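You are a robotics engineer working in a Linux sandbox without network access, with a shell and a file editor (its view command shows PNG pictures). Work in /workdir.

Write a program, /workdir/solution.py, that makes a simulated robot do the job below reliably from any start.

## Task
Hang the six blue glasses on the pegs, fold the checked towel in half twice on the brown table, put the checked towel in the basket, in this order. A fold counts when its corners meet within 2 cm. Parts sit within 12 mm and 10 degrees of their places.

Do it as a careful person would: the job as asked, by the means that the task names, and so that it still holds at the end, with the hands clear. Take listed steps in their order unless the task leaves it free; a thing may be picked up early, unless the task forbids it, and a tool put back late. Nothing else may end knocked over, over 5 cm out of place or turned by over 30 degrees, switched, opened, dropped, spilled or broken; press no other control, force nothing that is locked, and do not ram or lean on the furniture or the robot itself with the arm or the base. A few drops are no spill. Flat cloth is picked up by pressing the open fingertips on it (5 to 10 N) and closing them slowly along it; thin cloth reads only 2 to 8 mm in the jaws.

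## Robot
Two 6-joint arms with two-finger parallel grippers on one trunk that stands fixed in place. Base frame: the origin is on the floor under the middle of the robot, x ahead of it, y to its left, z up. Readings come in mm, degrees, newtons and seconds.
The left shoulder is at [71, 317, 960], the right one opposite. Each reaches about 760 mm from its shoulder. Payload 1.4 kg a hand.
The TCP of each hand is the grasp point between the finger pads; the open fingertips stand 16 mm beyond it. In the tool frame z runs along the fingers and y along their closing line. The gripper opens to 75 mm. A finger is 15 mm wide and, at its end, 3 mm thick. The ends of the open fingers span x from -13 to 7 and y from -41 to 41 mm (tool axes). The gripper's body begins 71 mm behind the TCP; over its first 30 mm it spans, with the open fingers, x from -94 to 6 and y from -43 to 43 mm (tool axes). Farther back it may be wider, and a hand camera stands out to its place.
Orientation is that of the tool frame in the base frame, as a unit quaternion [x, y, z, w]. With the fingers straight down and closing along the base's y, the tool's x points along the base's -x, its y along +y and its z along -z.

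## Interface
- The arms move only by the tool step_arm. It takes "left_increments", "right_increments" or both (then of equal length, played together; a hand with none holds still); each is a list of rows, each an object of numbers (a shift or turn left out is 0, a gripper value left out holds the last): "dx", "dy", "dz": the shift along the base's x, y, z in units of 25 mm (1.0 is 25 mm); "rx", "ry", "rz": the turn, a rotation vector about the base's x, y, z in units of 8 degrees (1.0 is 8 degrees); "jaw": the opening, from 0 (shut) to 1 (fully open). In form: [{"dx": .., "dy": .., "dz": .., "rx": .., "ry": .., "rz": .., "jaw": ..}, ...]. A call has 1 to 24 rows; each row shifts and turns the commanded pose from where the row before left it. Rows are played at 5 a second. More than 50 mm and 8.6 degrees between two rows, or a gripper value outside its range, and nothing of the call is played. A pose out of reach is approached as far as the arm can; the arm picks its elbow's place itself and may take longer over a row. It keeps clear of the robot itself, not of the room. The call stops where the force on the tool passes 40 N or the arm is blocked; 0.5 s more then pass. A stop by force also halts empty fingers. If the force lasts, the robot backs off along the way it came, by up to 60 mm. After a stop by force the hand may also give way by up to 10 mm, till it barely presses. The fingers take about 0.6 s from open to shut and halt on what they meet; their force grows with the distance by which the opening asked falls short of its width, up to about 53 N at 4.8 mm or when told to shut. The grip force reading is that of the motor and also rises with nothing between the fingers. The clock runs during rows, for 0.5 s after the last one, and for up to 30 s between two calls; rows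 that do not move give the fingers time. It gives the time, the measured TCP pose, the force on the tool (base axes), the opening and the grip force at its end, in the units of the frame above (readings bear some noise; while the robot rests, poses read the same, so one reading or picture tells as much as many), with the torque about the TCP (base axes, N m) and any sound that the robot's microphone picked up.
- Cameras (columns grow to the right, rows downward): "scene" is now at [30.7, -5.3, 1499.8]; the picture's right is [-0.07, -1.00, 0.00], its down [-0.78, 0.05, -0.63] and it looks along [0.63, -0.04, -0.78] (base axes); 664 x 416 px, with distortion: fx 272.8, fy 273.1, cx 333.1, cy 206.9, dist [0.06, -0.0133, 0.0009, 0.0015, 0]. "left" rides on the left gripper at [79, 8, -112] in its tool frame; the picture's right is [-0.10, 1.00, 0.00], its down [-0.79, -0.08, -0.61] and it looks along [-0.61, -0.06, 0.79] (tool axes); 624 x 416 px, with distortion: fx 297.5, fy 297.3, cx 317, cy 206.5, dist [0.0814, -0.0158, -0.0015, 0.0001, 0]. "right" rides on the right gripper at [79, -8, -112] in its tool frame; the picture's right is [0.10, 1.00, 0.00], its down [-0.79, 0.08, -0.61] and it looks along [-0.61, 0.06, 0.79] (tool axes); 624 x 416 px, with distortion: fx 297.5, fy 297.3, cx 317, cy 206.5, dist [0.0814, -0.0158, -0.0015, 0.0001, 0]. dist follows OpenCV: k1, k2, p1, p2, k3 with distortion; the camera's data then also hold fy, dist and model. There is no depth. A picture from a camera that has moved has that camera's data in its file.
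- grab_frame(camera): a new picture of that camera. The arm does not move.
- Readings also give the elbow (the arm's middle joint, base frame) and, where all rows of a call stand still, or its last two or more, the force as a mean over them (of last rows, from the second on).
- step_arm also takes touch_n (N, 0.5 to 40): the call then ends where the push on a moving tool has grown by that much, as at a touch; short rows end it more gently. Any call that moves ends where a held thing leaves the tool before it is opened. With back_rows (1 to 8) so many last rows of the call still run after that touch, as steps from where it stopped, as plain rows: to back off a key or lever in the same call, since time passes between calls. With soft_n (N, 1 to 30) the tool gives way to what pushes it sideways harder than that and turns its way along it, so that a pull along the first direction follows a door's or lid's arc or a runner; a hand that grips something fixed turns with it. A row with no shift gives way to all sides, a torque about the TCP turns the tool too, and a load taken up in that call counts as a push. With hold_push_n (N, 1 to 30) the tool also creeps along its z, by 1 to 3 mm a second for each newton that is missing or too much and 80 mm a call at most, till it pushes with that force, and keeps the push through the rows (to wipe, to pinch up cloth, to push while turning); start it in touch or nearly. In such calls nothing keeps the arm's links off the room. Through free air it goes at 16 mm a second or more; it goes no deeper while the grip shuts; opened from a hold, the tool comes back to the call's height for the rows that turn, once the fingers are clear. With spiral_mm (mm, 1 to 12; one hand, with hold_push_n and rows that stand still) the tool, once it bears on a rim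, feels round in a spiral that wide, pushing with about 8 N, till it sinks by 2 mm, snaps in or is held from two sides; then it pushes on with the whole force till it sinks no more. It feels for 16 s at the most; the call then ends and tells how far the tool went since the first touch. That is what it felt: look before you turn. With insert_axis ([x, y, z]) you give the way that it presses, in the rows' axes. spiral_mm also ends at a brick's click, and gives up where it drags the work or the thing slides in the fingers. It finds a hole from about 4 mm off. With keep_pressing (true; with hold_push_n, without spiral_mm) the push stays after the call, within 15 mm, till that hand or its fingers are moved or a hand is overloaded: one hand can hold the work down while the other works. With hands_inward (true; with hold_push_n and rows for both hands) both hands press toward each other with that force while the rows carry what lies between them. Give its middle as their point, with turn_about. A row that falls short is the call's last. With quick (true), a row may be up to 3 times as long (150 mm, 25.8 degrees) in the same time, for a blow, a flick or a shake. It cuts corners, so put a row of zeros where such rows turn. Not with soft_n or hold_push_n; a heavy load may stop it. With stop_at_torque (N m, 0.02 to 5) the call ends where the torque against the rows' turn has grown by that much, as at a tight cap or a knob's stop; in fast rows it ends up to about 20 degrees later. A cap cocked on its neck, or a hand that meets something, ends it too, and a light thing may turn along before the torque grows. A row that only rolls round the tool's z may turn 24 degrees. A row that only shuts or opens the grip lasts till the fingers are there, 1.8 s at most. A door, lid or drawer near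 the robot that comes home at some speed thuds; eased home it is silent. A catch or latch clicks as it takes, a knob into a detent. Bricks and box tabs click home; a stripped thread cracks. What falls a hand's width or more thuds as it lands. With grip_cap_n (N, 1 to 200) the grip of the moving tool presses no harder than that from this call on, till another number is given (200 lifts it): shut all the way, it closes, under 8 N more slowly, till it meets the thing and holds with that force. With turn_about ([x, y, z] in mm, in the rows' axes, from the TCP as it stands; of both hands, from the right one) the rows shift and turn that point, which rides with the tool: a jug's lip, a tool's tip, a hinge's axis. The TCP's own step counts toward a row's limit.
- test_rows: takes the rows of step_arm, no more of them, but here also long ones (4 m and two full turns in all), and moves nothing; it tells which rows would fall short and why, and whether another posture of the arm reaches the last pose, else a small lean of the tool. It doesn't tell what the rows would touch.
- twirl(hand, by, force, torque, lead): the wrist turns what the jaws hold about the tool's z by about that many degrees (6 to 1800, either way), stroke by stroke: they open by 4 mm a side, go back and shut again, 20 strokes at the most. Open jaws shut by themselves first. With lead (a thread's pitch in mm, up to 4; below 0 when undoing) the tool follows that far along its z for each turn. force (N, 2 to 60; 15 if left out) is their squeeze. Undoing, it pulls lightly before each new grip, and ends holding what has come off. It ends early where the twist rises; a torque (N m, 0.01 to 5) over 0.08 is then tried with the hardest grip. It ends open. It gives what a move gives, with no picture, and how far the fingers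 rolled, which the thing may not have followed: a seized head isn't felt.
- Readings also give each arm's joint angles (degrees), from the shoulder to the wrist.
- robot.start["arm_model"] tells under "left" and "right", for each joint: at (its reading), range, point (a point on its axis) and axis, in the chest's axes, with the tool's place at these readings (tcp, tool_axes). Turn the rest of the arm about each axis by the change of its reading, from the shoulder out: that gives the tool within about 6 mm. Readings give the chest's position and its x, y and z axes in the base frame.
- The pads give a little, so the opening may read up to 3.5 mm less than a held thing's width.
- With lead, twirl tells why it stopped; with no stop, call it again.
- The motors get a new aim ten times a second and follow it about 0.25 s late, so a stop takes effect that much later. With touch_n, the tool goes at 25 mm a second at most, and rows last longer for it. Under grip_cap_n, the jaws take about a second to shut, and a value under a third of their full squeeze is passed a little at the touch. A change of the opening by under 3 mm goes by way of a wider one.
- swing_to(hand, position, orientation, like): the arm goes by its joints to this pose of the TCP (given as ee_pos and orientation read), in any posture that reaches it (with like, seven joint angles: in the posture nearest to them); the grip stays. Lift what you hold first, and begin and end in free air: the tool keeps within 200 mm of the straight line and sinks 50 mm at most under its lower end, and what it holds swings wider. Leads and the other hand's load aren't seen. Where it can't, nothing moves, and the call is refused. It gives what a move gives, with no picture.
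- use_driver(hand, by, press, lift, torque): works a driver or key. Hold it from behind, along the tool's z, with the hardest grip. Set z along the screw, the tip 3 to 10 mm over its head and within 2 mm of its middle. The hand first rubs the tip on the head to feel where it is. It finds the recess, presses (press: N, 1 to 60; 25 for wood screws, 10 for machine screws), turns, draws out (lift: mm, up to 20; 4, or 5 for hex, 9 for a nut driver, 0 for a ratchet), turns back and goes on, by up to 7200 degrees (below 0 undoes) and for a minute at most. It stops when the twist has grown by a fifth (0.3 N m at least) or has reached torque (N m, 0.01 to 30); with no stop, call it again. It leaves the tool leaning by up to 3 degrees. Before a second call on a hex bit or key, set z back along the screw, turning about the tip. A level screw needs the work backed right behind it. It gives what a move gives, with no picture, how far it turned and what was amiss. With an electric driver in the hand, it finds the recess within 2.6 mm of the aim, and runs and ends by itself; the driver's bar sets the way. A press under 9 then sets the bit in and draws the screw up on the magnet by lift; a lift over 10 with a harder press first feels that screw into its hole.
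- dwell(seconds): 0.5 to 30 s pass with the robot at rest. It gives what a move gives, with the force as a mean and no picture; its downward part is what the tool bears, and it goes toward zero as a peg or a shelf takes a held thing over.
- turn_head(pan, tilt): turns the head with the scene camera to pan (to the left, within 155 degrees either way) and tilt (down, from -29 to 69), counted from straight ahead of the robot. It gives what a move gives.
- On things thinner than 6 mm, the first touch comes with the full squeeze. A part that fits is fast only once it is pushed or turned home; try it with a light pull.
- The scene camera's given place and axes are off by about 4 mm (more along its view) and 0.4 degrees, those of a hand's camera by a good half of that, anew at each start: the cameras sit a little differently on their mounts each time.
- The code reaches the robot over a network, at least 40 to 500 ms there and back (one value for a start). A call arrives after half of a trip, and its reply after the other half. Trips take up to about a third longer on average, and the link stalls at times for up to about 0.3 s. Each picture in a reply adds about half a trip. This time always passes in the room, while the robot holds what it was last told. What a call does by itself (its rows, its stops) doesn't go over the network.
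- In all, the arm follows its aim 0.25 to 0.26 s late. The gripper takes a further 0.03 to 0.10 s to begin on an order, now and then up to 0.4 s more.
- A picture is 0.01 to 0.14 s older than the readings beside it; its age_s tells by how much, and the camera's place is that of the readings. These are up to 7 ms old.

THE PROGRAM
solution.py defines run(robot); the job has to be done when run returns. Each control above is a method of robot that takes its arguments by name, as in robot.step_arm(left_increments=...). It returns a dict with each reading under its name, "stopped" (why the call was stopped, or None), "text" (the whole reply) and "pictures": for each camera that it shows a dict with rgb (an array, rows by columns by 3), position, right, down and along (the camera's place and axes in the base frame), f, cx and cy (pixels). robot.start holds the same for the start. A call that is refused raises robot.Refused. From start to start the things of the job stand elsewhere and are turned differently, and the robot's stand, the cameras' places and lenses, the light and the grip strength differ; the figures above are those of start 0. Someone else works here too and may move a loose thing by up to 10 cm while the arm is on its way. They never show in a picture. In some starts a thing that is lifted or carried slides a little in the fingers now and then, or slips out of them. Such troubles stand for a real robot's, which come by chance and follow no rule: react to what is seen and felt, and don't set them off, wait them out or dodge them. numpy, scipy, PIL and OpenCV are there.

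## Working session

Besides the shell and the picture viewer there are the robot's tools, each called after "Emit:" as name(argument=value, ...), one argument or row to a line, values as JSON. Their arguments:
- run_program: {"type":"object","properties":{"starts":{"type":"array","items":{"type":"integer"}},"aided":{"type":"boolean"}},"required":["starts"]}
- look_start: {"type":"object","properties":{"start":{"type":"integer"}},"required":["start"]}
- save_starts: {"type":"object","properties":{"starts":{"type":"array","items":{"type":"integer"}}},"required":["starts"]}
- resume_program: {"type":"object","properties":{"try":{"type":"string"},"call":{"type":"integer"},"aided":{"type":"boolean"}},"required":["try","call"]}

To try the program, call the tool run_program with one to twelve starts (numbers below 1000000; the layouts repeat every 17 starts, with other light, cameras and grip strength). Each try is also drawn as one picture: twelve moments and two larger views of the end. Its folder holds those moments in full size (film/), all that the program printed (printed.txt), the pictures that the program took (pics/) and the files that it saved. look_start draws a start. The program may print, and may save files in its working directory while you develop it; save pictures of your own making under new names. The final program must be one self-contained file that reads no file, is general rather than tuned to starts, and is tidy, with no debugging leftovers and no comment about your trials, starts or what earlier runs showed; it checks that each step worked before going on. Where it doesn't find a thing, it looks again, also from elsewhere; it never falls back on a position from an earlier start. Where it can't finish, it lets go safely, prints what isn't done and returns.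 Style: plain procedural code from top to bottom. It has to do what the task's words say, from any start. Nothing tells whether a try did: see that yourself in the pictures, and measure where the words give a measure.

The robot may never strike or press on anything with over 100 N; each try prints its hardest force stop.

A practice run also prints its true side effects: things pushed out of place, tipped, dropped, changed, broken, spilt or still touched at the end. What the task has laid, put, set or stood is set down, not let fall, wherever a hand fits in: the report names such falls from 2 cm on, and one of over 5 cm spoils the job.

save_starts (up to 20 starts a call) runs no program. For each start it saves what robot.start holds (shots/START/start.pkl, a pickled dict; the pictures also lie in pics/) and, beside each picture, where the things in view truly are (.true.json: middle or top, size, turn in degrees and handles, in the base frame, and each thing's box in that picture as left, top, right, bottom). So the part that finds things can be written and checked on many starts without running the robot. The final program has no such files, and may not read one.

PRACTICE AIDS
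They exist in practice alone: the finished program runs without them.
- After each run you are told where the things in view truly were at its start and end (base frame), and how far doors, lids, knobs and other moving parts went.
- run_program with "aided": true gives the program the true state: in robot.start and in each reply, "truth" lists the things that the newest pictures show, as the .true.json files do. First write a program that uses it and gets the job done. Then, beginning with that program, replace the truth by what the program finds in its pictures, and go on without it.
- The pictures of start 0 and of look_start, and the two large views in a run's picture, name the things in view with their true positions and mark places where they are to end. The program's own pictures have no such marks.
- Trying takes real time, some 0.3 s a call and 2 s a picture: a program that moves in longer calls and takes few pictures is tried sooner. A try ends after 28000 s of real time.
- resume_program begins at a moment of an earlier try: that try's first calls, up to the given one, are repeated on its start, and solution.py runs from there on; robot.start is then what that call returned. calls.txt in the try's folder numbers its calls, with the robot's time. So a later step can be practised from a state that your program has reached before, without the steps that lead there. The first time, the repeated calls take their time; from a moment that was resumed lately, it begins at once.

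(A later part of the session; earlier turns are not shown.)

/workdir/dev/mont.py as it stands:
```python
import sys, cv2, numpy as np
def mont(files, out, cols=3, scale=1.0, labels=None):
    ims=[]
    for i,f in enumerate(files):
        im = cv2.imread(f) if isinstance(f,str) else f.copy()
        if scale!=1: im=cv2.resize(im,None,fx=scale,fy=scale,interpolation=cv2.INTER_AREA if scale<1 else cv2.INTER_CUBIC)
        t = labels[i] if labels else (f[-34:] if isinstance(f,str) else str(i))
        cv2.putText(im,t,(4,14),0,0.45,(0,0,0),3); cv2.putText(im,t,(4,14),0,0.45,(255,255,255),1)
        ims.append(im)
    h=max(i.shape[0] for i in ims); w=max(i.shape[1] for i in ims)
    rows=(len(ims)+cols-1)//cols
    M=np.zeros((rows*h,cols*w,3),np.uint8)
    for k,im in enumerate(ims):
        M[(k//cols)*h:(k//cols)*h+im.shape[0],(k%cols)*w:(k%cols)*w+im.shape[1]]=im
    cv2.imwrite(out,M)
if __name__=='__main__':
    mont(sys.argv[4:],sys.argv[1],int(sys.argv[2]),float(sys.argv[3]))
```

```bash
cd /workdir/dev; cat parts/p2_cam.py
```

```text
# ---------------------------------------------------------------- cameras

TABLE_HUE = np.array([0.41, -0.43])     # log(red / green), log(blue / green) of the lit table


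def look(camera):
    """A new picture, with the joint readings it was taken at."""
    view = dict(bot.robot.grab_frame(camera=camera)["pictures"][camera], name=camera)
    view["read"] = (np.array(view["position"], float),
                    Rotation.from_matrix([view["right"], view["down"], view["along"]]).as_matrix())
    view["joints"] = {hand: joints(hand) for hand in HANDS}
    view["sides"] = {hand: bot.arm[hand].side for hand in HANDS}
    view["widths"] = {hand: width(hand) for hand in HANDS}
    add_colours(view)
    return correct(view)


def add_colours(view):
    """Log colour ratios u and v, balanced so that the table has its known hue."""
    rgb = cv2.GaussianBlur(view["rgb"].astype(np.float32), (0, 0), 0.8)
    log = np.log(rgb + 8)
    hue = np.dstack([log[..., 0] - log[..., 1], log[..., 2] - log[..., 1]])
    bright = rgb[::3, ::3, 0] > 60
    samples, mode = hue[::3, ::3][bright], TABLE_HUE
    for radius in (0.25, 0.15, 0.08, 0.06):
        near = np.linalg.norm(samples - mode, axis=1) < radius
        if near.sum() > 100:
            mode = np.median(samples[near], axis=0)
    level = np.median(rgb[::3, ::3, 0][bright][near]) if near.sum() > 100 else 140.0
    if near.sum() > 2500 or view["name"] not in bot.balance:
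        bot.balance[view["name"]] = mode, level
    mode, level = bot.balance[view["name"]]
    hue += (TABLE_HUE - mode).astype(np.float32)
    view.update(u=hue[..., 0], v=hue[..., 1], light=rgb / level)


def corrected(view, errors):
    """Place and axes of a camera, given the errors of its arm and of its mount."""
    place, axes = view["read"]
    place, axes = place + errors[-6:-3] @ axes, turn(errors[-3:]) @ axes
    if view["name"] in HANDS:
        hand = view["name"]
        q, side = view["joints"][hand], view["sides"][hand]
        (p0, R0, _), (p1, R1, _) = forward(hand, q), forward(hand, true_joints(q, side, errors))
        place, axes = p1 + R1 @ R0.T @ (place - p0), axes @ R0 @ R1.T
    return place, axes


def correct(view):
    arm = bot.arm.get(view["name"])
    view["place"], view["axes"] = corrected(view, arm.errors if arm else bot.head_error)
    return view


def project(view, points):
    """Pixels of points; those far outside the view get a pixel outside the picture."""
    X = (np.asarray(points, float) - view["place"]) @ view["axes"].T
    depth = np.maximum(X[..., 2], 1e-6)
    x, y = X[..., 0] / depth, X[..., 1] / depth
    outside = np.hypot(x, y) > 1.8
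    x, y = np.where(outside, -1.8, x), np.where(outside, -1.8, y)
    k1, k2, p1, p2, k3 = view["dist"]
    r2 = np.minimum(x * x + y * y, 3.3)
    gain = 1 + r2 * (k1 + r2 * (k2 + r2 * k3))
    return np.stack([view["f"] * (x * gain + 2 * p1 * x * y + p2 * (r2 + 2 * x * x)) + view["cx"],
                     view["fy"] * (y * gain + 2 * p2 * x * y + p1 * (r2 + 2 * y * y)) + view["cy"]], -1)


def sight_lines(view, pixels):
    """Directions of pixels in the camera's own axes, scaled to a depth of 1."""
    if not len(pixels):
        return np.zeros((0, 3))
    K = np.array([[view["f"], 0, view["cx"]], [0, view["fy"], view["cy"]], [0, 0, 1.0]])
    flat = cv2.undistortPoints(np.asarray(pixels, float).reshape(-1, 1, 2), K,
                               np.array(view["dist"], float))[:, 0]
    return np.c_[flat, np.ones(len(flat))]


def on_level(place, axes, lines, z):
    rays = lines @ axes
    return place + rays * ((z - place[2]) / np.minimum(rays[:, 2], -1e-3))[:, None]


def robot_mask(view):
    """The pixels that the robot itself may cover."""
    mask = np.zeros(view["u"].shape, np.uint8)
    for hand in HANDS:
        q = true_joints(view["joints"][hand], view["sides"][hand], bot.arm[hand].errors)
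        tip, R, _ = forward(hand, q)
        half = view["widths"][hand] / 2
        parts = [[(x, side * (half + y), z) for xs, ys, z in (((-14, 4), (-2, 5), 2), ((-30, 8), (-2, 36), -78))
                  for x in xs for y in ys] for side in (-1, 1)]
        parts.append(list(itertools.product((-60, 8), (-62, 62), (-95, -72))))
        for part in parts:
            pixels = project(view, tip + np.array(part) @ R.T)
            if pixels.min() > -150:
                cv2.fillConvexPoly(mask, cv2.convexHull(pixels.astype(np.int32)), 1)
        for ball in arm_balls(hand, q) if hand != view["name"] else []:
            reach, pixel = dist(ball[:3], view["place"]), project(view, ball[:3])
            depth = (ball[:3] - view["place"]) @ view["axes"][2]
            if depth > 0.5 * reach:
                cv2.circle(mask, pixel.astype(int).tolist(), int(view["f"] * ball[3] * reach / depth ** 2), 1, -1)
    return mask > 0


def plan_grid(centre, half, cell):
    """Points of a square map seen from above; its rows run along x and its columns along y."""
    steps = np.arange(-half, half + cell / 2, cell)
    return np.dstack(np.meshgrid(centre[0] + steps, centre[1] + steps, indexing="ij"))


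def from_above(view, layer, grid, z=TABLE, outside=0.0):
    """A layer of a picture, resampled on a map at the height z."""
    pixels = project(view, np.dstack([grid, np.full(grid.shape[:2], z)])).astype(np.float32)
    return cv2.remap(layer.astype(np.float32), pixels[..., 0], pixels[..., 1], cv2.INTER_LINEAR,
                     borderValue=outside)


def disc(radius):
    return cv2.getStructuringElement(cv2.MORPH_ELLIPSE, (2 * int(radius) + 1,) * 2)


def grown(mask, cells):
    return cv2.dilate(mask.astype(np.uint8), disc(cells)) > 0


def shrunk(mask, cells):
    return cv2.erode(mask.astype(np.uint8), disc(cells)) > 0


def biggest(mask, weight=None):
    labels, count = ndi.label(mask)
    sizes = ndi.sum(mask if weight is None else weight, labels, np.arange(1, count + 1))
    return labels == 1 + np.argmax(sizes) if count else mask


def map_point(grid, cell_index):
    return grid[0, 0] + np.asarray(cell_index, float) * (grid[1, 1] - grid[0, 0])


# ---------------------------------------------------------------- calibration

def table_spots(view):
    """Sight lines to the light spots of the table cloth."""
    grid = plan_grid((600, 50), 640, 2.0)
    plain = np.hypot(view["u"] - 0.39, 0.7 * (view["v"] + 0.44)) < 0.11
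    plain = ndi.binary_erosion(ndi.binary_closing(plain, iterations=2), iterations=3)
    known = (from_above(view, plain, grid) > 0.99).astype(np.float32)
    shade = from_above(view, np.log(view["light"][..., :2].sum(2) + 0.05), grid) * known
    fine, coarse = (cv2.GaussianBlur(shade, (0, 0), s) / (cv2.GaussianBlur(known, (0, 0), s) + 1e-3)
                    for s in (2.2, 8))
    spots = (fine - coarse) * known
    peaks = (spots == ndi.maximum_filter(spots, 13)) & (spots > 0.035)
    peaks &= ndi.distance_transform_edt(known) > 5
    found = []
    for i, j in np.argwhere(peaks[6:-6, 6:-6]):
        patch = np.maximum(spots[i:i + 13, j:j + 13] - 0.5 * spots[i + 6, j + 6], 0)
        point = at(map_point(grid, np.array(ndi.center_of_mass(patch)) + (i, j)), TABLE)
        if unit(view["place"] - point)[2] > 0.3:
            found.append(point)
    return sight_lines(view, project(view, found) if found else [])


def pair_spots(place, axes, lines, marks, within):
    """Pairs (spot of a hand's picture, spot of the scene picture) that lie in the same direction."""
    rays, wanted = lines @ axes, marks - place
    cosine = (rays / np.linalg.norm(rays, axis=1)[:, None]) @ (
        wanted / np.linalg.norm(wanted, axis=1)[:, None]).T
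    angle = np.degrees(np.arccos(np.minimum(cosine.max(1), 1)))
    return np.flatnonzero(angle < within), cosine.argmax(1)[angle < within], angle


def first_offsets(hand, views, marks):
    """Joint offsets that give the twist of the tool at which most spots agree."""
    frames = [forward(hand, view["joints"][hand]) for view in views]

    def agreement(twist):
        total = 0.0
        for view, (tip, R, _) in zip(views, frames):
            spin = turn(R @ twist)
            angle = pair_spots(tip + spin @ (view["read"][0] - tip), view["read"][1] @ spin.T,
                               view["spots"], marks, 0)[2]
            total += np.exp(-(angle / 1.8) ** 2).sum()
        return total - 0.01 * np.dot(twist, twist)

    twist = max(itertools.product(np.arange(-7.5, 8, 1.5), repeat=3), key=agreement)
    J = np.vstack([J / [[8], [8], [8], [0.02], [0.02], [0.02]] for _, _, J in frames])
    wanted = np.concatenate([np.r_[0, 0, 0, R @ twist / 0.02] for _, R, _ in frames])
    return np.linalg.lstsq(J, wanted, rcond=None)[0]


def slopes(function, x, step=0.02):
    """Value of a function and its Jacobian."""
    value = function(x)
    return value, np.array([(function(x + dx) - value) / step for dx in step * np.eye(len(x))]).T


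def calibrate(scene, views):
    """Find the errors of both arms and of the cameras from spots that two cameras both see."""
    for view in [scene] + views:
        if "spots" not in view:
            view["spots"] = table_spots(view)
    views = [view for view in views if len(view["spots"]) > 1]
    marks = on_level(*scene["read"], scene["spots"], TABLE)
    spread = np.r_[1, 3, 3, 3, 2, 2, [0.8] * 6, 0.15, 0.1, 0.1, 0.3, 0.3, 0.3, [1.5] * 3, [0.2] * 3]
    usual = np.r_[np.zeros(12), 0.1, 0, 0, 0.2, 0.3, 0.1, np.zeros(6)]
    spread, usual = np.r_[spread, spread, 3, 3, 5, [0.35] * 3], np.r_[usual, usual, np.zeros(6)]
    x = usual.copy()
    for k, hand in enumerate(HANDS):
        own = [view for view in views if view["name"] == hand]
        if len(own) < 3 or len(marks) < 6:
            return False
        x[24 * k:24 * k + 6] = first_offsets(hand, own, marks)

    for within in (3.5, 3.0, 2.5, 2.0, 2.0, 1.6, 1.6):
        normal, pull = np.diag(spread ** -2.0), (usual - x) / spread ** 2
        left_over = {hand: [] for hand in HANDS}
        marks = on_level(*corrected(scene, x[48:]), scene["spots"], TABLE)
        for view in views:
            hand = view["name"]
            used = np.r_[24 * HANDS.index(hand) + np.arange(24), 48:54]
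            own, other, _ = pair_spots(*corrected(view, x[used[:24]]), view["spots"], marks, within)

            def misses(errors):
                place, axes = corrected(view, errors[:24])
                X = (on_level(*corrected(scene, errors[24:]), scene["spots"][other], TABLE) - place) @ axes.T
                q = view["joints"][hand]
                tip = forward(hand, true_joints(q, 0, errors))[0] - forward(hand, q)[0]
                return np.r_[(X - view["spots"][own] * X[:, 2:])[:, :2].ravel(), tip / 10]

            miss, J = slopes(misses, x[used])
            slack = J[:, :6] * 0.15
            weight = np.linalg.inv(np.diag(4 + miss ** 2) + slack @ slack.T)
            normal[np.ix_(used, used)] += J.T @ weight @ J
            pull[used] -= J.T @ weight @ miss
            left_over[hand] += list(np.abs(miss[:-3]))
        x += np.linalg.solve(normal, pull)
    dbg("calib", [(len(m) // 2, round(float(np.median(m)), 2)) for m in left_over.values()], sum(len(v["spots"]) for v in views), len(marks), "\n", x[:24], "\n", x[24:48], x[48:])  #DBG
    for k, hand in enumerate(HANDS):
        bot.arm[hand].errors = x[24 * k:24 * k + 24]
        bot.arm[hand].goal, bot.arm[hand].aim = angles(hand), where(hand)
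    bot.head_error = x[48:]
    return all(len(miss) >= 36 and np.median(miss) < 2.0 for miss in left_over.values())


def ready_pose(hand):
    """Where a hand waits, clear of the table and of the scene camera's view."""
    side = 1 if hand == "left" else -1
    return np.array([250.0, 430.0 * side, 1000.0]), tool(30 * side, 25)


def swing_home(hand):
    """Go to the waiting place by the joints, which also makes the motors' aim known again."""
    arm = bot.arm[hand]
    q = read_joints(inverse(hand, ready_pose(hand))[0], 0, arm.errors)
    tip, R, _ = forward(hand, q)
    like = np.zeros(7)
    like[arm.used] = q
    try:
        bot.now = bot.robot.swing_to(hand=hand, position=(tip - R @ TIP).tolist(), like=like.tolist(),
                                     orientation=Rotation.from_matrix(R).as_quat().tolist())
    except bot.robot.Refused:
        dbg("swing refused")  #DBG
        return
    restart_aim(hand, q, bool(bot.now["stopped"]))
    dbg("swing"); dbg_call([hand])  #DBG


def park(hands=HANDS):
    """Rise, and take the hands back to their waiting places."""
    routes = {}
    for hand in hands:
        p, R = bot.arm[hand].aim
        if dist(p, ready_pose(hand)[0]) > 8 or bot.arm[hand].unsure:
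            routes[hand] = [leaned(hand, at(p, max(p[2], 890)), R), ready_pose(hand)]
    try:
        if routes:
            travel(routes, step=44, rest=1)
    except Miss:
        pass
    for hand in 2 * list(hands):
        if bot.arm[hand].unsure:
            swing_home(hand)


def survey():
    """Look at the table from many postures, and calibrate the arms and the cameras with it."""
    travel({hand: [ready_pose(hand)] for hand in HANDS}, step=44)
    bot.now = bot.robot.turn_head(pan=6, tilt=52)
    bot.first_scene, bot.views = look("scene"), []
    stops = [(400, 430, 950, 12, 0, 0), (450, 330, 910, 22, 12, 15), (390, 200, 950, 14, -12, -18),
             (470, 60, 920, 30, 10, 20), (380, -20, 905, 16, 25, -5), (420, 120, 905, 24, -10, 0),
             (500, 400, 930, 40, 0, -15), (400, 300, 905, 6, 14, 12)]
    for again in (0, 1):
        for x, y, z, tilt, yaw, roll in stops:
            places = {"left": np.array([x + 30 * again, y, z]),
                      "right": np.array([x + 30 * again, y - 370, z])}
            travel({hand: [(p, tool(bearing(hand, p) + yaw, tilt + 6 * again + 10 * (p[1] > 0 and hand == "right"), roll))]
                    for hand, p in places.items()}, step=44, rest=2)
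            bot.views += [look(hand) for hand in HANDS]
        if calibrate(bot.first_scene, bot.views):
            return
    raise Trouble("the cameras do not agree on where the table is")
```

```bash
cd /workdir/dev; cat parts/p3_glass.py; cat show6.py; cat sum.sh; cat off.py
```

```text
# ---------------------------------------------------------------- seeing the glasses and the stand

GLASS = ((28.4, 0.0), (25.45, 47.5), (22.5, 95.0))      # radius at each height, rim down
PEG = ((21.7, 0.0), (15.0, 64.0), (11.0, 69.0))
PLATE = TABLE + 6
RING = np.array([at(toward(angle), 0) for angle in range(0, 360, 15)])


def solid(foot, profile, axes=np.eye(3)):
    return foot + np.vstack([RING * radius + UP * height for radius, height in profile]) @ axes.T


def on_stand(stand, points):
    """Points given in the axes of the stand (x, y, turn), in the base frame."""
    return at(stand, PLATE) + np.array(points, float) @ turn([0, 0, stand[2]]).T


def pegs(stand):
    return on_stand(stand, list(itertools.product((-36.25, 36.25), (-72, 0, 72), [0])))


def stand_solids(stand):
    plate = on_stand(stand, list(itertools.product((-69.5, 69.5), np.linspace(-110, 110, 4), (-6, 0))))
    return [plate] + [solid(peg, PEG) for peg in pegs(stand)]


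def paint(view, solids):
    """The pixels that these convex solids cover."""
    mask = np.zeros(view["u"].shape, np.uint8)
    for points in solids:
        X = (points - view["place"]) @ view["axes"].T
        points = points[np.hypot(X[:, 0], X[:, 1]) < 1.8 * X[:, 2]]
        if len(points) > 5:
            hull = cv2.convexHull(project(view, points).astype(np.float32))[:, 0]
            out = hull - hull.mean(0)
            hull -= 0.5 * out / (np.linalg.norm(out, axis=1)[:, None] + 1e-6)
            cv2.fillConvexPoly(mask, np.round(hull * 16).astype(np.int32), 1, shift=4)
    return mask


def evidence(view):
    """For each pixel, from -1 to 1, whether it shows a blue glass and whether the red stand."""
    u, v, free = view["u"], view["v"], ~robot_mask(view)
    blue = np.clip((v - u - 0.12) / 0.2, -1, 1)
    blue = np.where(view["light"][..., 2] > 0.25, blue, np.minimum(blue, -0.3))
    red = np.clip(np.minimum(u - 0.55, u + v - 0.28) / 0.12, -1, 1)
    return (blue * free).astype(np.float32), (red * (free & ~grown(blue > 0, 2))).astype(np.float32)


def fit(view, layer, solids_of, guess, spread):
    """The values near guess whose solids best cover the layer, and their share of agreement."""
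    guess, spread = np.array(guess, float), np.array(spread, float)
    size = np.sqrt(paint(view, solids_of(guess)).sum() + 100.0)

    def cost(x):
        mask = paint(view, solids_of(guess + x * spread))
        return 0.3 * x @ x - cv2.mean(layer, mask)[0] * cv2.countNonZero(mask) / size

    x = np.zeros(len(guess))
    for step in (0.8, -0.3):
        simplex = x + np.vstack([0 * x, step * np.eye(len(x))])
        x = minimize(cost, x, method="Nelder-Mead",
                     options=dict(initial_simplex=simplex, xatol=0.03, fatol=0.05, maxfev=120)).x
    under = layer[paint(view, solids_of(guess + x * spread)) > 0]
    return guess + x * spread, float(under.sum() / (np.abs(under).sum() + 0.15 * len(under) + 20))


def fit_glass(view, blue, guess, others, spread=10):
    """Foot of the glass near guess, and how well it agrees with the picture."""
    layer = np.where(paint(view, [solid(foot, GLASS) for foot in others]) > 0, np.minimum(blue, 0), blue)
    xy, share = fit(view, layer, lambda xy: [solid(at(xy, guess[2]), GLASS)], guess[:2], (spread, spread))
    return at(xy, guess[2]), share


def find_stand(view, red):
    grid = plan_grid((550, 300), 400, 4.0)
    cover = cv2.blur(from_above(view, red, grid, PLATE), (55, 35))
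    xy = grid[np.unravel_index(cover.argmax(), cover.shape)]
    guesses = [np.r_[xy, angle] for angle in (0, 60, -60)] + bot.stands[-1:]
    fits = [fit(view, red, stand_solids, guess, (25, 25, 15)) for guess in guesses]
    return max(fits, key=lambda found: red[paint(view, stand_solids(found[0])) > 0].sum())


def find_glasses(view, blue, known):
    """Feet of all glasses that stand in view, beginning with the known ones."""
    grid, glasses = plan_grid((550, 250), 450, 3.0), list(known)
    while len(glasses) < 6:
        layer = np.where(paint(view, [solid(foot, GLASS) for foot in glasses]) > 0, np.minimum(blue, 0), blue)
        score = sum(cv2.filter2D(from_above(view, layer, grid, TABLE + 4 + height), -1,
                                 disc(radius / 3) / disc(radius / 3).sum()) for radius, height in GLASS)
        for foot in glasses:
            score[np.linalg.norm(grid - foot[:2], axis=2) < 45] = -1
        if score.max() < 0.5:
            break
        glasses.append(at(grid[np.unravel_index(score.argmax(), score.shape)], TABLE + 4))
        for i in 2 * list(range(len(glasses) - 1, len(known) - 1, -1)):
            if dist(glasses[i], glasses[-1]) < 140:
                glasses[i] = fit_glass(view, blue, glasses[i], glasses[:i] + glasses[i + 1:], 20)[0]
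    return glasses


def glass_scene(view):
    """The loose glasses and the numbers of the pegs that bear one."""
    blue, red = evidence(view)
    stand, share = find_stand(view, red)
    if share < 0.3:
        raise Miss("the stand is not to be seen")
    if not bot.stands or np.abs(stand - bot.stands[-1]).max() > 5:
        bot.stands.append(stand)
        bot.stand = None
    places = pegs(stand)
    taken = []
    for i, peg in enumerate(places):
        tops = project(view, solid(peg, ((16, 95), (8, 95), (12, 60)))).round().astype(int)
        under = blue[np.clip(tops[:, 1], 0, len(blue) - 1), np.clip(tops[:, 0], 0, blue.shape[1] - 1)]
        if (under > 0).mean() > 0.85:
            taken.append(i)
    loose = find_glasses(view, blue, places[taken])[len(taken):]
    dbg("scene: stand", stand, share, "taken", taken, "loose", np.array(loose).tolist() and np.array(loose)[:, :2].round().tolist())  #DBG
    return loose, taken


# ---------------------------------------------------------------- hanging the glasses

HOLD = np.array([-8.0, 0.0, -26.0])     # from the fingertips to where a glass's axis is gripped
GRIP_HEIGHT = 77.0                      # above the rim
CARRY = 868.0                           # height of a carried rim: above all other glasses
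JAW_AT_TRAY, JAW_AT_STAND = 69.0, 61.0


def glass_pose(foot, R):
    return foot + UP * GRIP_HEIGHT - R @ HOLD, R


def hand_gap(pose, opening, posts):
    """The gap between a hand and upright posts (x, y, radius, top)."""
    balls = [(x, side * (opening + thick) / 2, z, thick / 2) for side in (-1, 1) for x in (-14, -2)
             for z, thick in ((0, 3), (-15, 8), (-30, 14), (-50, 23))]
    balls += [(x, y, -100, 16) for x in (-85, -45, -10) for y in (-45, 0, 45)]
    balls = np.array(balls + [(40, 0, -150, 22), (*CAMERA, 26), (0, 0, -150, 45)], float)
    centres, posts = pose[0] + balls[:, :3] @ pose[1].T, np.array(list(posts) + [(0, 0, 2000, TABLE - 20)])
    beside = np.linalg.norm(centres[:, None, :2] - posts[:, :2], axis=2) - posts[:, 2]
    above = centres[:, 2:] - posts[:, 3]
    gaps = np.where((beside > 0) & (above > 0), np.hypot(beside, above), np.maximum(beside, above))
    return (gaps - balls[:, 3:]).min()


def best_axes(foot, tilt, opening, posts):
    """The roomiest way to hold a glass at foot with this tilt: its merit and the tool's axes."""
    ways = []
    for yaw in (0, -10, 10, -20, 20, -32, 32, -45, 45, -60, 60):
        R = tool(bearing("left", foot) + yaw, tilt)
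        ways.append((min(hand_gap(glass_pose(foot, R), opening, posts), 16) - abs(yaw) / 12, R))
    for merit, R in sorted(ways, key=lambda way: -way[0]):
        if all(reaches("left", glass_pose(at(foot, z), R)) for z in (CARRY, foot[2])):
            return merit, R
    return -100.0, None


def plan_carry(loose, taken):
    """Which glass goes on which peg next, and the tool's axes at either end."""
    places, plans = pegs(bot.stand), []
    outer = np.sign(bearing("left", bot.stand))
    peg = max(set(range(6)) - set(taken), key=lambda i: 4 * places[i][0] + outer * places[i][1])

    def posts(glass):
        return ([(*foot[:2], 25, foot[2] + 95) for foot in loose + list(places[taken]) if foot is not glass]
                + [(*places[i][:2], 17, PLATE + 69) for i in range(6) if i != peg])

    tilts = [tilt for tilt in range(5, 66, 5) if best_axes(places[peg], tilt, JAW_AT_STAND, [])[1] is not None]
    for tilt, glass in itertools.product(tilts[:5], loose):
        room, pick = best_axes(glass, tilt, JAW_AT_TRAY, posts(glass))
        more_room, put = best_axes(places[peg], tilt, JAW_AT_STAND, posts(glass))
        if pick is not None and put is not None:
            merit = min(room, more_room) + (room + more_room) / 4 - abs(tilt - 10) / 5 - glass[0] / 30 + outer * glass[1] / 60
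            plans.append((merit, glass, peg, pick, put))
            if merit >= max(plan[0] for plan in plans): best = (room, more_room, tilt, peg, glass)  #DBG
    if not plans:
        raise Trouble("a glass or its peg is out of reach")
    dbg("plan", *best)  #DBG
    return max(plans, key=lambda plan: plan[0])[1:]


def measure_stand():
    """The stand's place as the left hand's own camera sees it."""
    seen, found = bot.stands[-1], []
    azimuth = bearing("left", seen)
    for back, height, tilt in ((135, 905, 28), (75, 895, 38)):
        go("left", leaned("left", at(seen[:2] - back * toward(azimuth), height), tool(azimuth, tilt)),
           jaw=FULL_JAW, step=44, rest=2)
        view = look("left")
        x, share = fit(view, evidence(view)[1], lambda x: [points + UP * x[3] for points in stand_solids(x)],
                       np.r_[seen, 0], (8, 8, 1.5, 3))
        dbg("stand", x - np.r_[seen, 0], share)  #DBG
        found += [x[:3]] if share > 0.3 else []
    if not found:
        raise Miss("the stand is not where it was")
    return np.mean(found, axis=0)


def pick_glass(glass, R, others):
    """Look at the glass from close by, grip it and lift it. Gives the place it stood at."""
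    outward = at(toward(heading(R[:, 1]) - 90), 0)
    go("left", leaned("left", at(glass, 915) - 25 * outward, tool(heading(outward), 12)),
       jaw=JAW_AT_TRAY, step=44, rest=2)
    view = look("left")
    blue = evidence(view)[0]
    others = [fit_glass(view, blue, foot, [glass] + others[:i] + others[i + 1:], 5)[0]
              if dist(foot, glass) < 140 else foot for i, foot in enumerate(others)]
    foot, share = fit_glass(view, blue, glass, others)
    dbg("glass", glass, foot - glass, share)  #DBG
    if share < 0.6 or dist(foot, glass) > 18:
        raise Miss("the glass is not where it was")
    pose = glass_pose(foot, R)
    go("left", raised(pose, 70), raised(pose, 45), step=25)
    go("left", pose, step=14, rest=2)
    if lag("left")[2] > 10:
        raise Miss("the fingers met something beside the glass")
    settle(["left"], within=7, tries=1)
    set_jaws({"left": 0}, rows=5)
    if not 43 < width("left") < 58:
        raise Miss("the glass is not in the fingers")
    tip, axes = where("left")
    bot.held = (foot - tip) @ axes
    go("left", raised(pose, 25), step=10)
    go("left", raised(pose, CARRY - foot[2] + 4), step=25)
    return foot


def see_held_glass(view, blue, R, others):
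    """Where the held glass's foot is, in the tool frame; the glass stood upright at the axes R."""
    tip, axes = where("left")
    seen_through = [(0.98 * radius, height) for radius, height in GLASS]

    def placed(x):
        upright, pitch, across = axes @ R.T, turn(axes[:, 1] * x[3]), axes[:, 1]
        shift = np.cross(across, upright[:, 2]) * x[0] + across * x[1] + upright[:, 2] * x[2]
        return tip + axes @ HOLD + pitch @ axes @ (bot.held - HOLD) + shift, pitch @ upright

    layer = np.where(paint(view, [solid(foot, GLASS) for foot in others]) > 0, np.minimum(blue, 0), blue)
    x, share = fit(view, layer, lambda x: [solid(placed(x)[0], seen_through, placed(x)[1])],
                   np.zeros(4), (4, 2, 5, 4))
    dbg("held", x, share)  #DBG
    return (placed(x)[0] - tip) @ axes


def lower_glass(place, R):
    """Set the held glass down at a place and leave it. Tells whether it got all the way down."""
    def pose(height):
        return at(place, height) - R @ bot.held, R

    go("left", pose(CARRY), pose(PLATE + 86), step=18, rest=2)
    settle(["left"], within=6, tries=1)
    for height in (PLATE + 45, place[2] - 3):
        go("left", pose(height), step=12, rest=2)
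        if lag("left")[2] > 14:
            go("left", pose(CARRY), step=18)
            return False
    set_jaws({"left": JAW_AT_STAND}, rows=4)
    go("left", pose(place[2] + 30), step=12)
    go("left", pose(place[2] + 85), step=25)
    return True


def put_glass(peg, R, others):
    """Check the grip and the stand from close by, and let the held glass down over a peg."""
    outward, place = at(toward(heading(R[:, 1]) - 90), 0), pegs(bot.stand)[peg]
    go("left", (at(place, CARRY + 4) - 50 * outward - R @ bot.held, R), step=28, rest=2)
    view = look("left")
    blue, red = evidence(view)
    bot.held = see_held_glass(view, blue, R, others)
    under = red[paint(view, stand_solids(bot.stand)) > 0]
    dbg("stand agrees", under.sum() / (np.abs(under).sum() + 1500))  #DBG
    return under.sum() > -0.25 * (np.abs(under).sum() + 1500) and lower_glass(place, R)


def hang_one_glass():
    """Hang the next glass. Tells whether all of them hang already."""
    park(["left"])
    loose, taken = glass_scene(look("scene"))
    if len(taken) == 6:
        return True
    if not loose:
        raise Miss("a glass is missing")
    if bot.stand is None:
        bot.stand = measure_stand()
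    if bot.tray_seen is None:
        bot.tray_seen = np.mean(loose, axis=0)[:2]
    glass, peg, pick, put = plan_carry(loose, taken)
    others = [foot for foot in loose if foot is not glass] + list(pegs(bot.stand)[taken])
    foot = pick_glass(glass, pick, others)
    if not put_glass(peg, put, others):
        dbg("PUT BACK")  #DBG
        bot.stand = None
        lower_glass(foot, pick)
    return False


def hang_glasses():
    bot.stands, bot.tray, bot.tray_seen = [], None, None
    for _ in range(16):
        try:
            if hang_one_glass():
                return
        except Miss as miss:
            dbg("MISS", miss)  #DBG
            set_jaws({"left": JAW_AT_TRAY})
    raise Trouble("not all glasses hang on their pegs")
import sys,re
from off import *
# show6.py run ... : one row per run, the judged top views, with the places that were pinched next
rows=[]
scale=float(sys.argv[1])
for run in sys.argv[2:]:
    txt=open(f'/workdir/runs/{run}/log.txt').read()
    first=int(re.search(r'MARK glasses call (\d+)',txt).group(1))
    site=re.search(r'site \S+ \[\s*(\S+)\s+(\S+?)\s*\]',txt); cx,cy=float(site.group(1))+160,float(site.group(2))
    row=[]
    for v in load(run):
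        m=re.search(r'\[%d\] look scene[^\n]*\nbasket(.*?)(?=look scene|\Z)'%v['call'],txt,re.S)
        if v['name']=='scene' and v['call']>first and m:
            g=plan_grid((cx,cy),230,scale); im=from_above(v,bgr(v),g,752).astype(np.uint8)[::-1,::-1].copy()
            px=lambda q:tuple((len(g)-1-(np.array(q[:2])-g[0,0])/scale)[::-1].astype(int).tolist())
            for a,b in re.findall(r'middle \[(.*?)\] \[(.*?)\]',m.group(1)):
                cv2.circle(im,px(np.fromstring(a,sep=' ')+np.fromstring(b,sep=' ')),4,(0,255,0),-1)
            cv2.putText(im,f"{run[9:]} {v['call']}",(2,12),0,.45,(255,255,255)); row.append(im)
    rows.append(row)
n=max(map(len,rows))
cv2.imwrite('m1.png',np.vstack([np.hstack(r+[r[0]*0]*(n-len(r))) for r in rows]))
for d in /workdir/runs/$1_start*; do echo -n "${d##*start}: "; sed -n '/MARK glasses/,$p' $d/log.txt | grep -E 'VARIANT|PINCH|MISS|SCORE|chosen|CRASH|Error' | sed -E "s/SCORE (seen|last).*open ([0-9.]*).*/[\2]/; s/VARIANT //; s/PINCH //; s/'left': /L/; s/'right': /R/; s/chosen ([0-9]*).*/m\1/; s/; the commanded.*//; s/stopped in row//; s/SCORE //; s/ t [0-9.]*//" | cut -c1-110 | tr '\n' ' '; echo; done
"""offline: load the current code and the logs"""
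import build,sys,pickle,glob,os
from mont import mont
exec(compile(build.source(),'sol','exec'))
DBG.echo=True
class Fake:
    def __init__(s,start): s.start=start
    def grab_frame(s,camera): return dict(pictures={camera:s.pic})
def fake_look(now,cam,pic):
    bot.now=now; bot.robot.pic=pic; return look(cam)
def load(run,cal=True):
    """list of (call, view, truth)"""
    L=pickle.load(open(f'/workdir/runs/{run}/log.pkl','rb'))
    st=L[0]['r']
    if 'arm_model' not in st: st=pickle.load(open('/workdir/shots/3/start.pkl','rb'))
    connect(Fake(st)); now=st; out=[]
    for e in L:
        if 'clock' in e['r']: now=e['r']
        if e['name']=='grab_frame':
            if e['cal']:
                for h in HANDS: bot.arm[h].errors,bot.arm[h].side=e['cal'][h][:2]
                bot.head_error=e['head']
            for cam,p in e['r']['pictures'].items():
                v=fake_look(now,cam,dict(p,rgb=cv2.imdecode(p['rgb'],1))); v['call']=e['call']; v['truth']={t['name']:t for t in e['r'].get('truth') or []}; v['all']=e['r'].get('truth') or []; v['now']=now
                out.append(v)
    return out
def bgr(v): return cv2.cvtColor(v['rgb'],cv2.COLOR_RGB2BGR).copy()
```

```bash
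cd /workdir/dev; ls ../runs | grep 014; sh sum.sh 014; python3 show6.py 2.0 014_start119 014_start120 014_start123 014_start130 014_start132 014_start133 2>&1 | tail -3
```

```text
014_start119
014_start120
014_start121
014_start123
014_start125
014_start126
014_start127
014_start130
014_start131
014_start132
014_start133
014_start135
119: 105 m0 {L3.1, R2.2} m0 {L4.0, R0.0} MISS the fingers did not catch the towel m0 {L2.2, R2.9} m0 {L1.9, R1.9} CRASH Traceback (most recent call last): TypeError: 'NoneType' object is not subscriptable 
120: 70 m0 {L2.3, R2.3} m0 {L2.0, R3.2} m0 {L2.3, R2.0} m0 {L2.0, R2.0} CRASH Traceback (most recent call last): TypeError: 'NoneType' object is not subscriptable 
121: 70 m0 {L2.2, R2.7} m0 {L3.4, R3.4} m0 {L2.1, R7.1} m0 {L4.3, R6.4} m0 {L3.5, R3.6} m0 {L4.8, R7.8} m0 {L1.8, R2.7} 
123: 70 [0.21] m0 {L2.7, R2.3} [0.64] m0 {L2.7, R3.1} [0.64] m0 {L2.3, R0.0} MISS the fingers did not catch the towel [0.61] m0 {L3.5, R2.3} [0.79] m0 {L2.3, R2.0} [0.82] fold1 40 bias 8 {L2.3, R2.7} fold1 03 9 12 16 01 374 32 374 02 379 13 369 open 0.5 top 765.0 nudge 2 {Larray([-1.1,  4.9]), Rarray([16.4,  2.7])} nudge 2 {Larray([-1.1,  4.4]), Rarray([14.2,  2.5])} nudged 03 9 12 14 01 375 32 374 02 379 13 370 open 0.5 top 765.0 fold2 hang left 46 press 2 {L3.9} MISS an edge of the towel is not to be seen 
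125: 105 m0 {L2.7, R2.9} m0 {L4.5, R2.4} m0 {L1.8, R2.4} m0 {L2.0, R2.5} m0 {L2.4, R1.8} m0 {L2.4, R3.5} m0 {L2.5, R3.4} 
126: 105 m0 {L2.2, R2.5} m0 {L3.1, R1.7} m0 {L3.6, R2.2} m0 {L6.2, R3.4} m0 {L2.0, R3.4} m0 {L4.5, R2.2} m0 {L2.2, R2.8} 
127: 
130: 70 m0 {L2.4, R3.2} m0 {L4.3, R3.5} m0 {L2.2, R2.4} CRASH Traceback (most recent call last): TypeError: 'NoneType' object is not subscriptable 
131: 70 m0 {L2.8, R2.8} m0 {L2.5, R3.7} m1 {L2.5, R3.9} m0 {L2.3, R2.8} m0 {L2.3, R0.2} MISS the fingers did not catch the towel m2 {L2.3, R3.0} m0 {L2.3, R2.1} 
132: 70 m0 {L3.1, R3.2} m0 {L2.0, R4.1} m0 {L0.0, R2.7} MISS the fingers did not catch the towel [0.46] m0 {L0.0, R1.9} MISS the fingers did not catch the towel [0.47] m0 {L1.9, R2.9} [0.62] m0 {L2.2, R1.9} [0.76] m0 {L1.9, R2.2} [0.74] 
133: 105 m0 {L2.6, R2.6} m1 {L1.8, R2.6} m0 {L1.5, R2.2} m0 MISS an arm fell short of its pose m0 MISS an arm fell short of its pose m0 MISS an arm fell short of its pose m0 MISS an arm fell short of its pose 
135: 70 m0 {L2.3, R2.5} m0 {L1.9, R3.8} m0 {L1.8, R3.7} m0 {L2.3, R1.9} m0 {L2.0, R2.2} m0 {L2.3, R5.2} m0 {L2.0, R1.9} 
```

View /workdir/dev/m1.png

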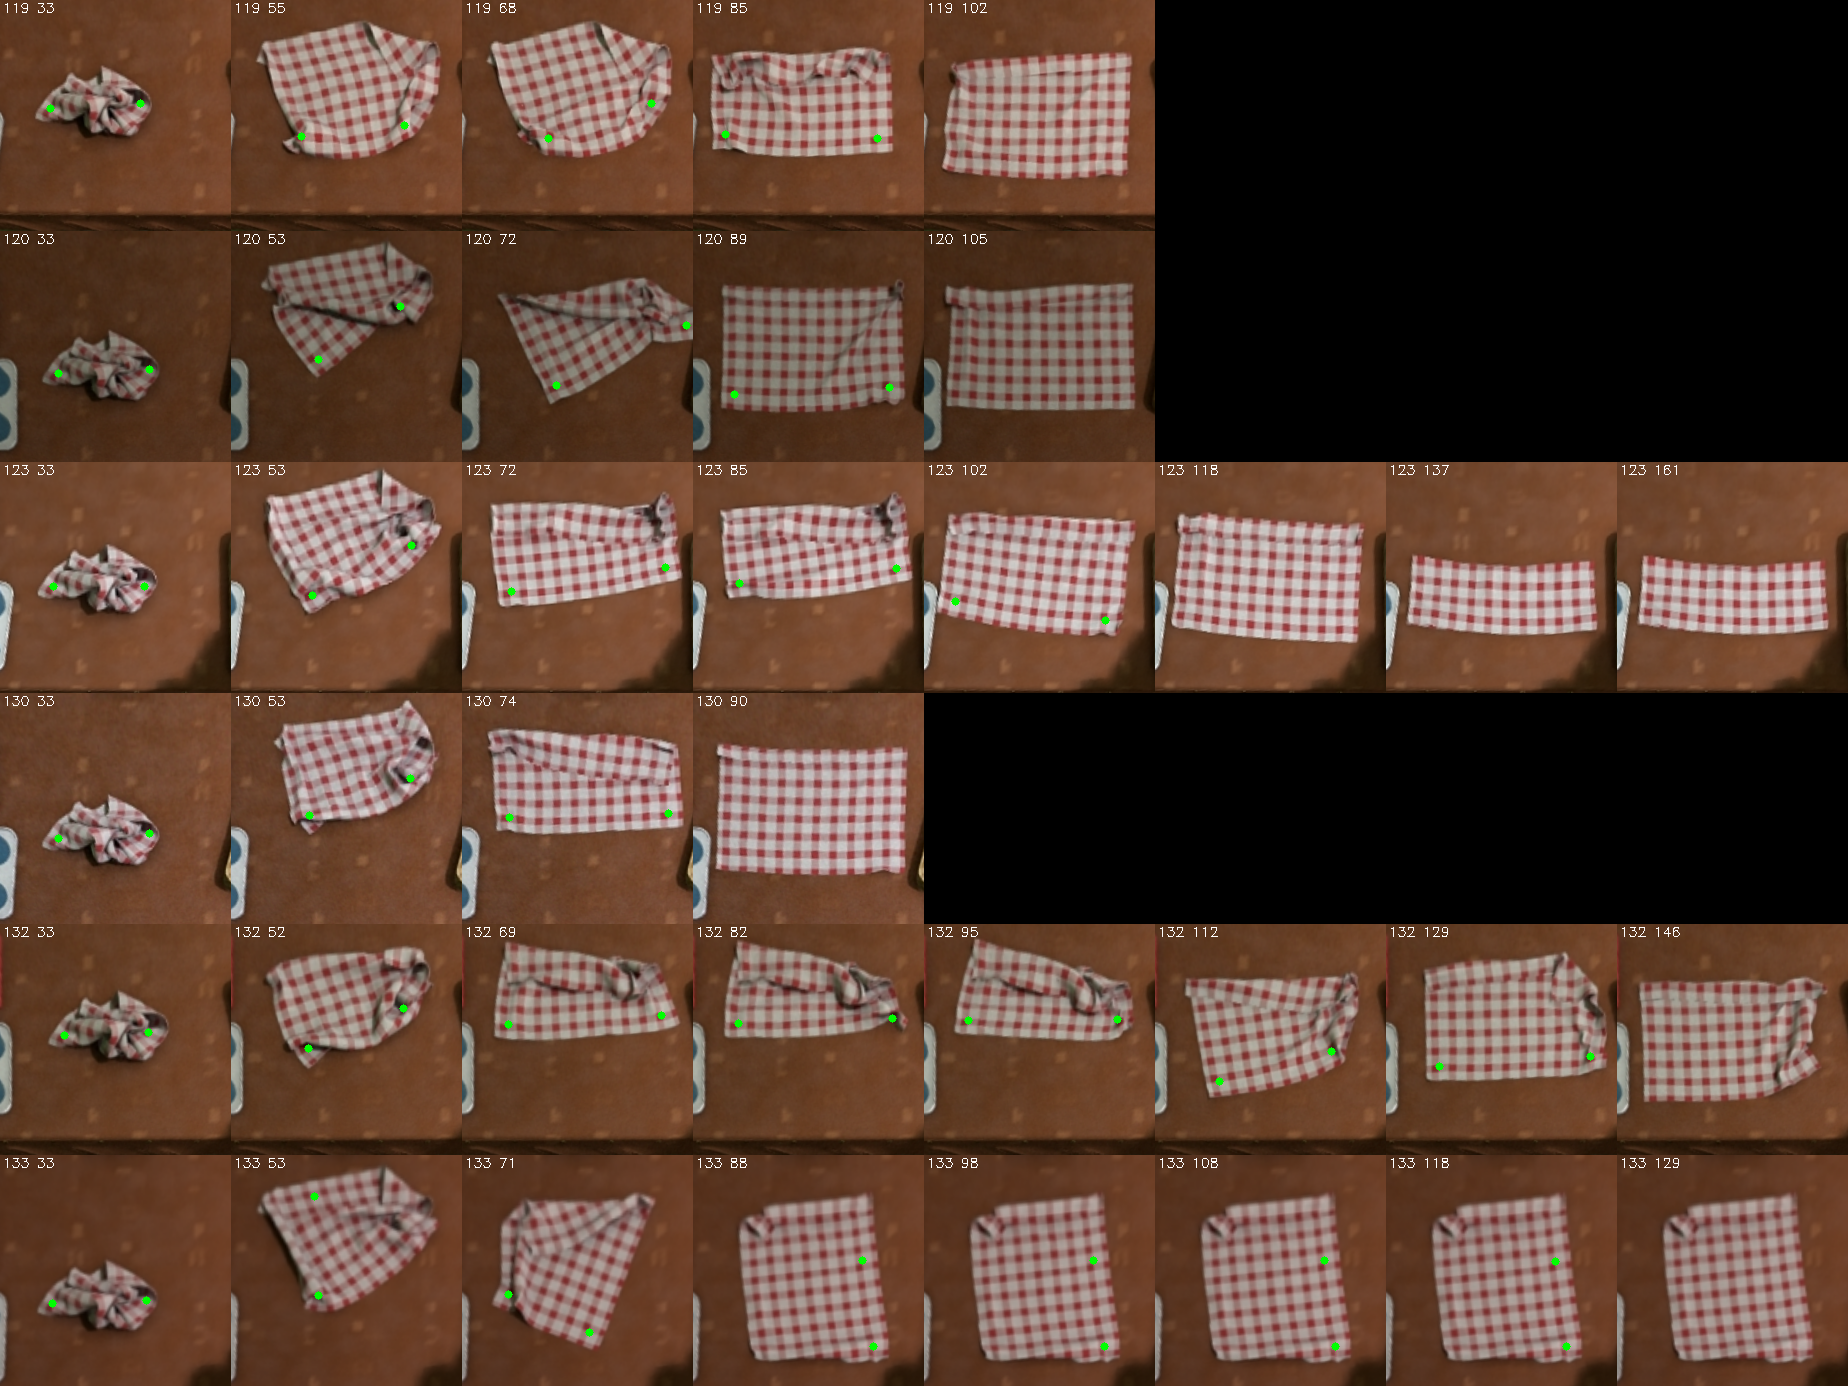

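```bash
cd /workdir/dev; python3 show6.py 2.0 014_start121 014_start125 014_start126 014_start131 014_start135 2>&1 | tail -3
```

```text
(no output)
```

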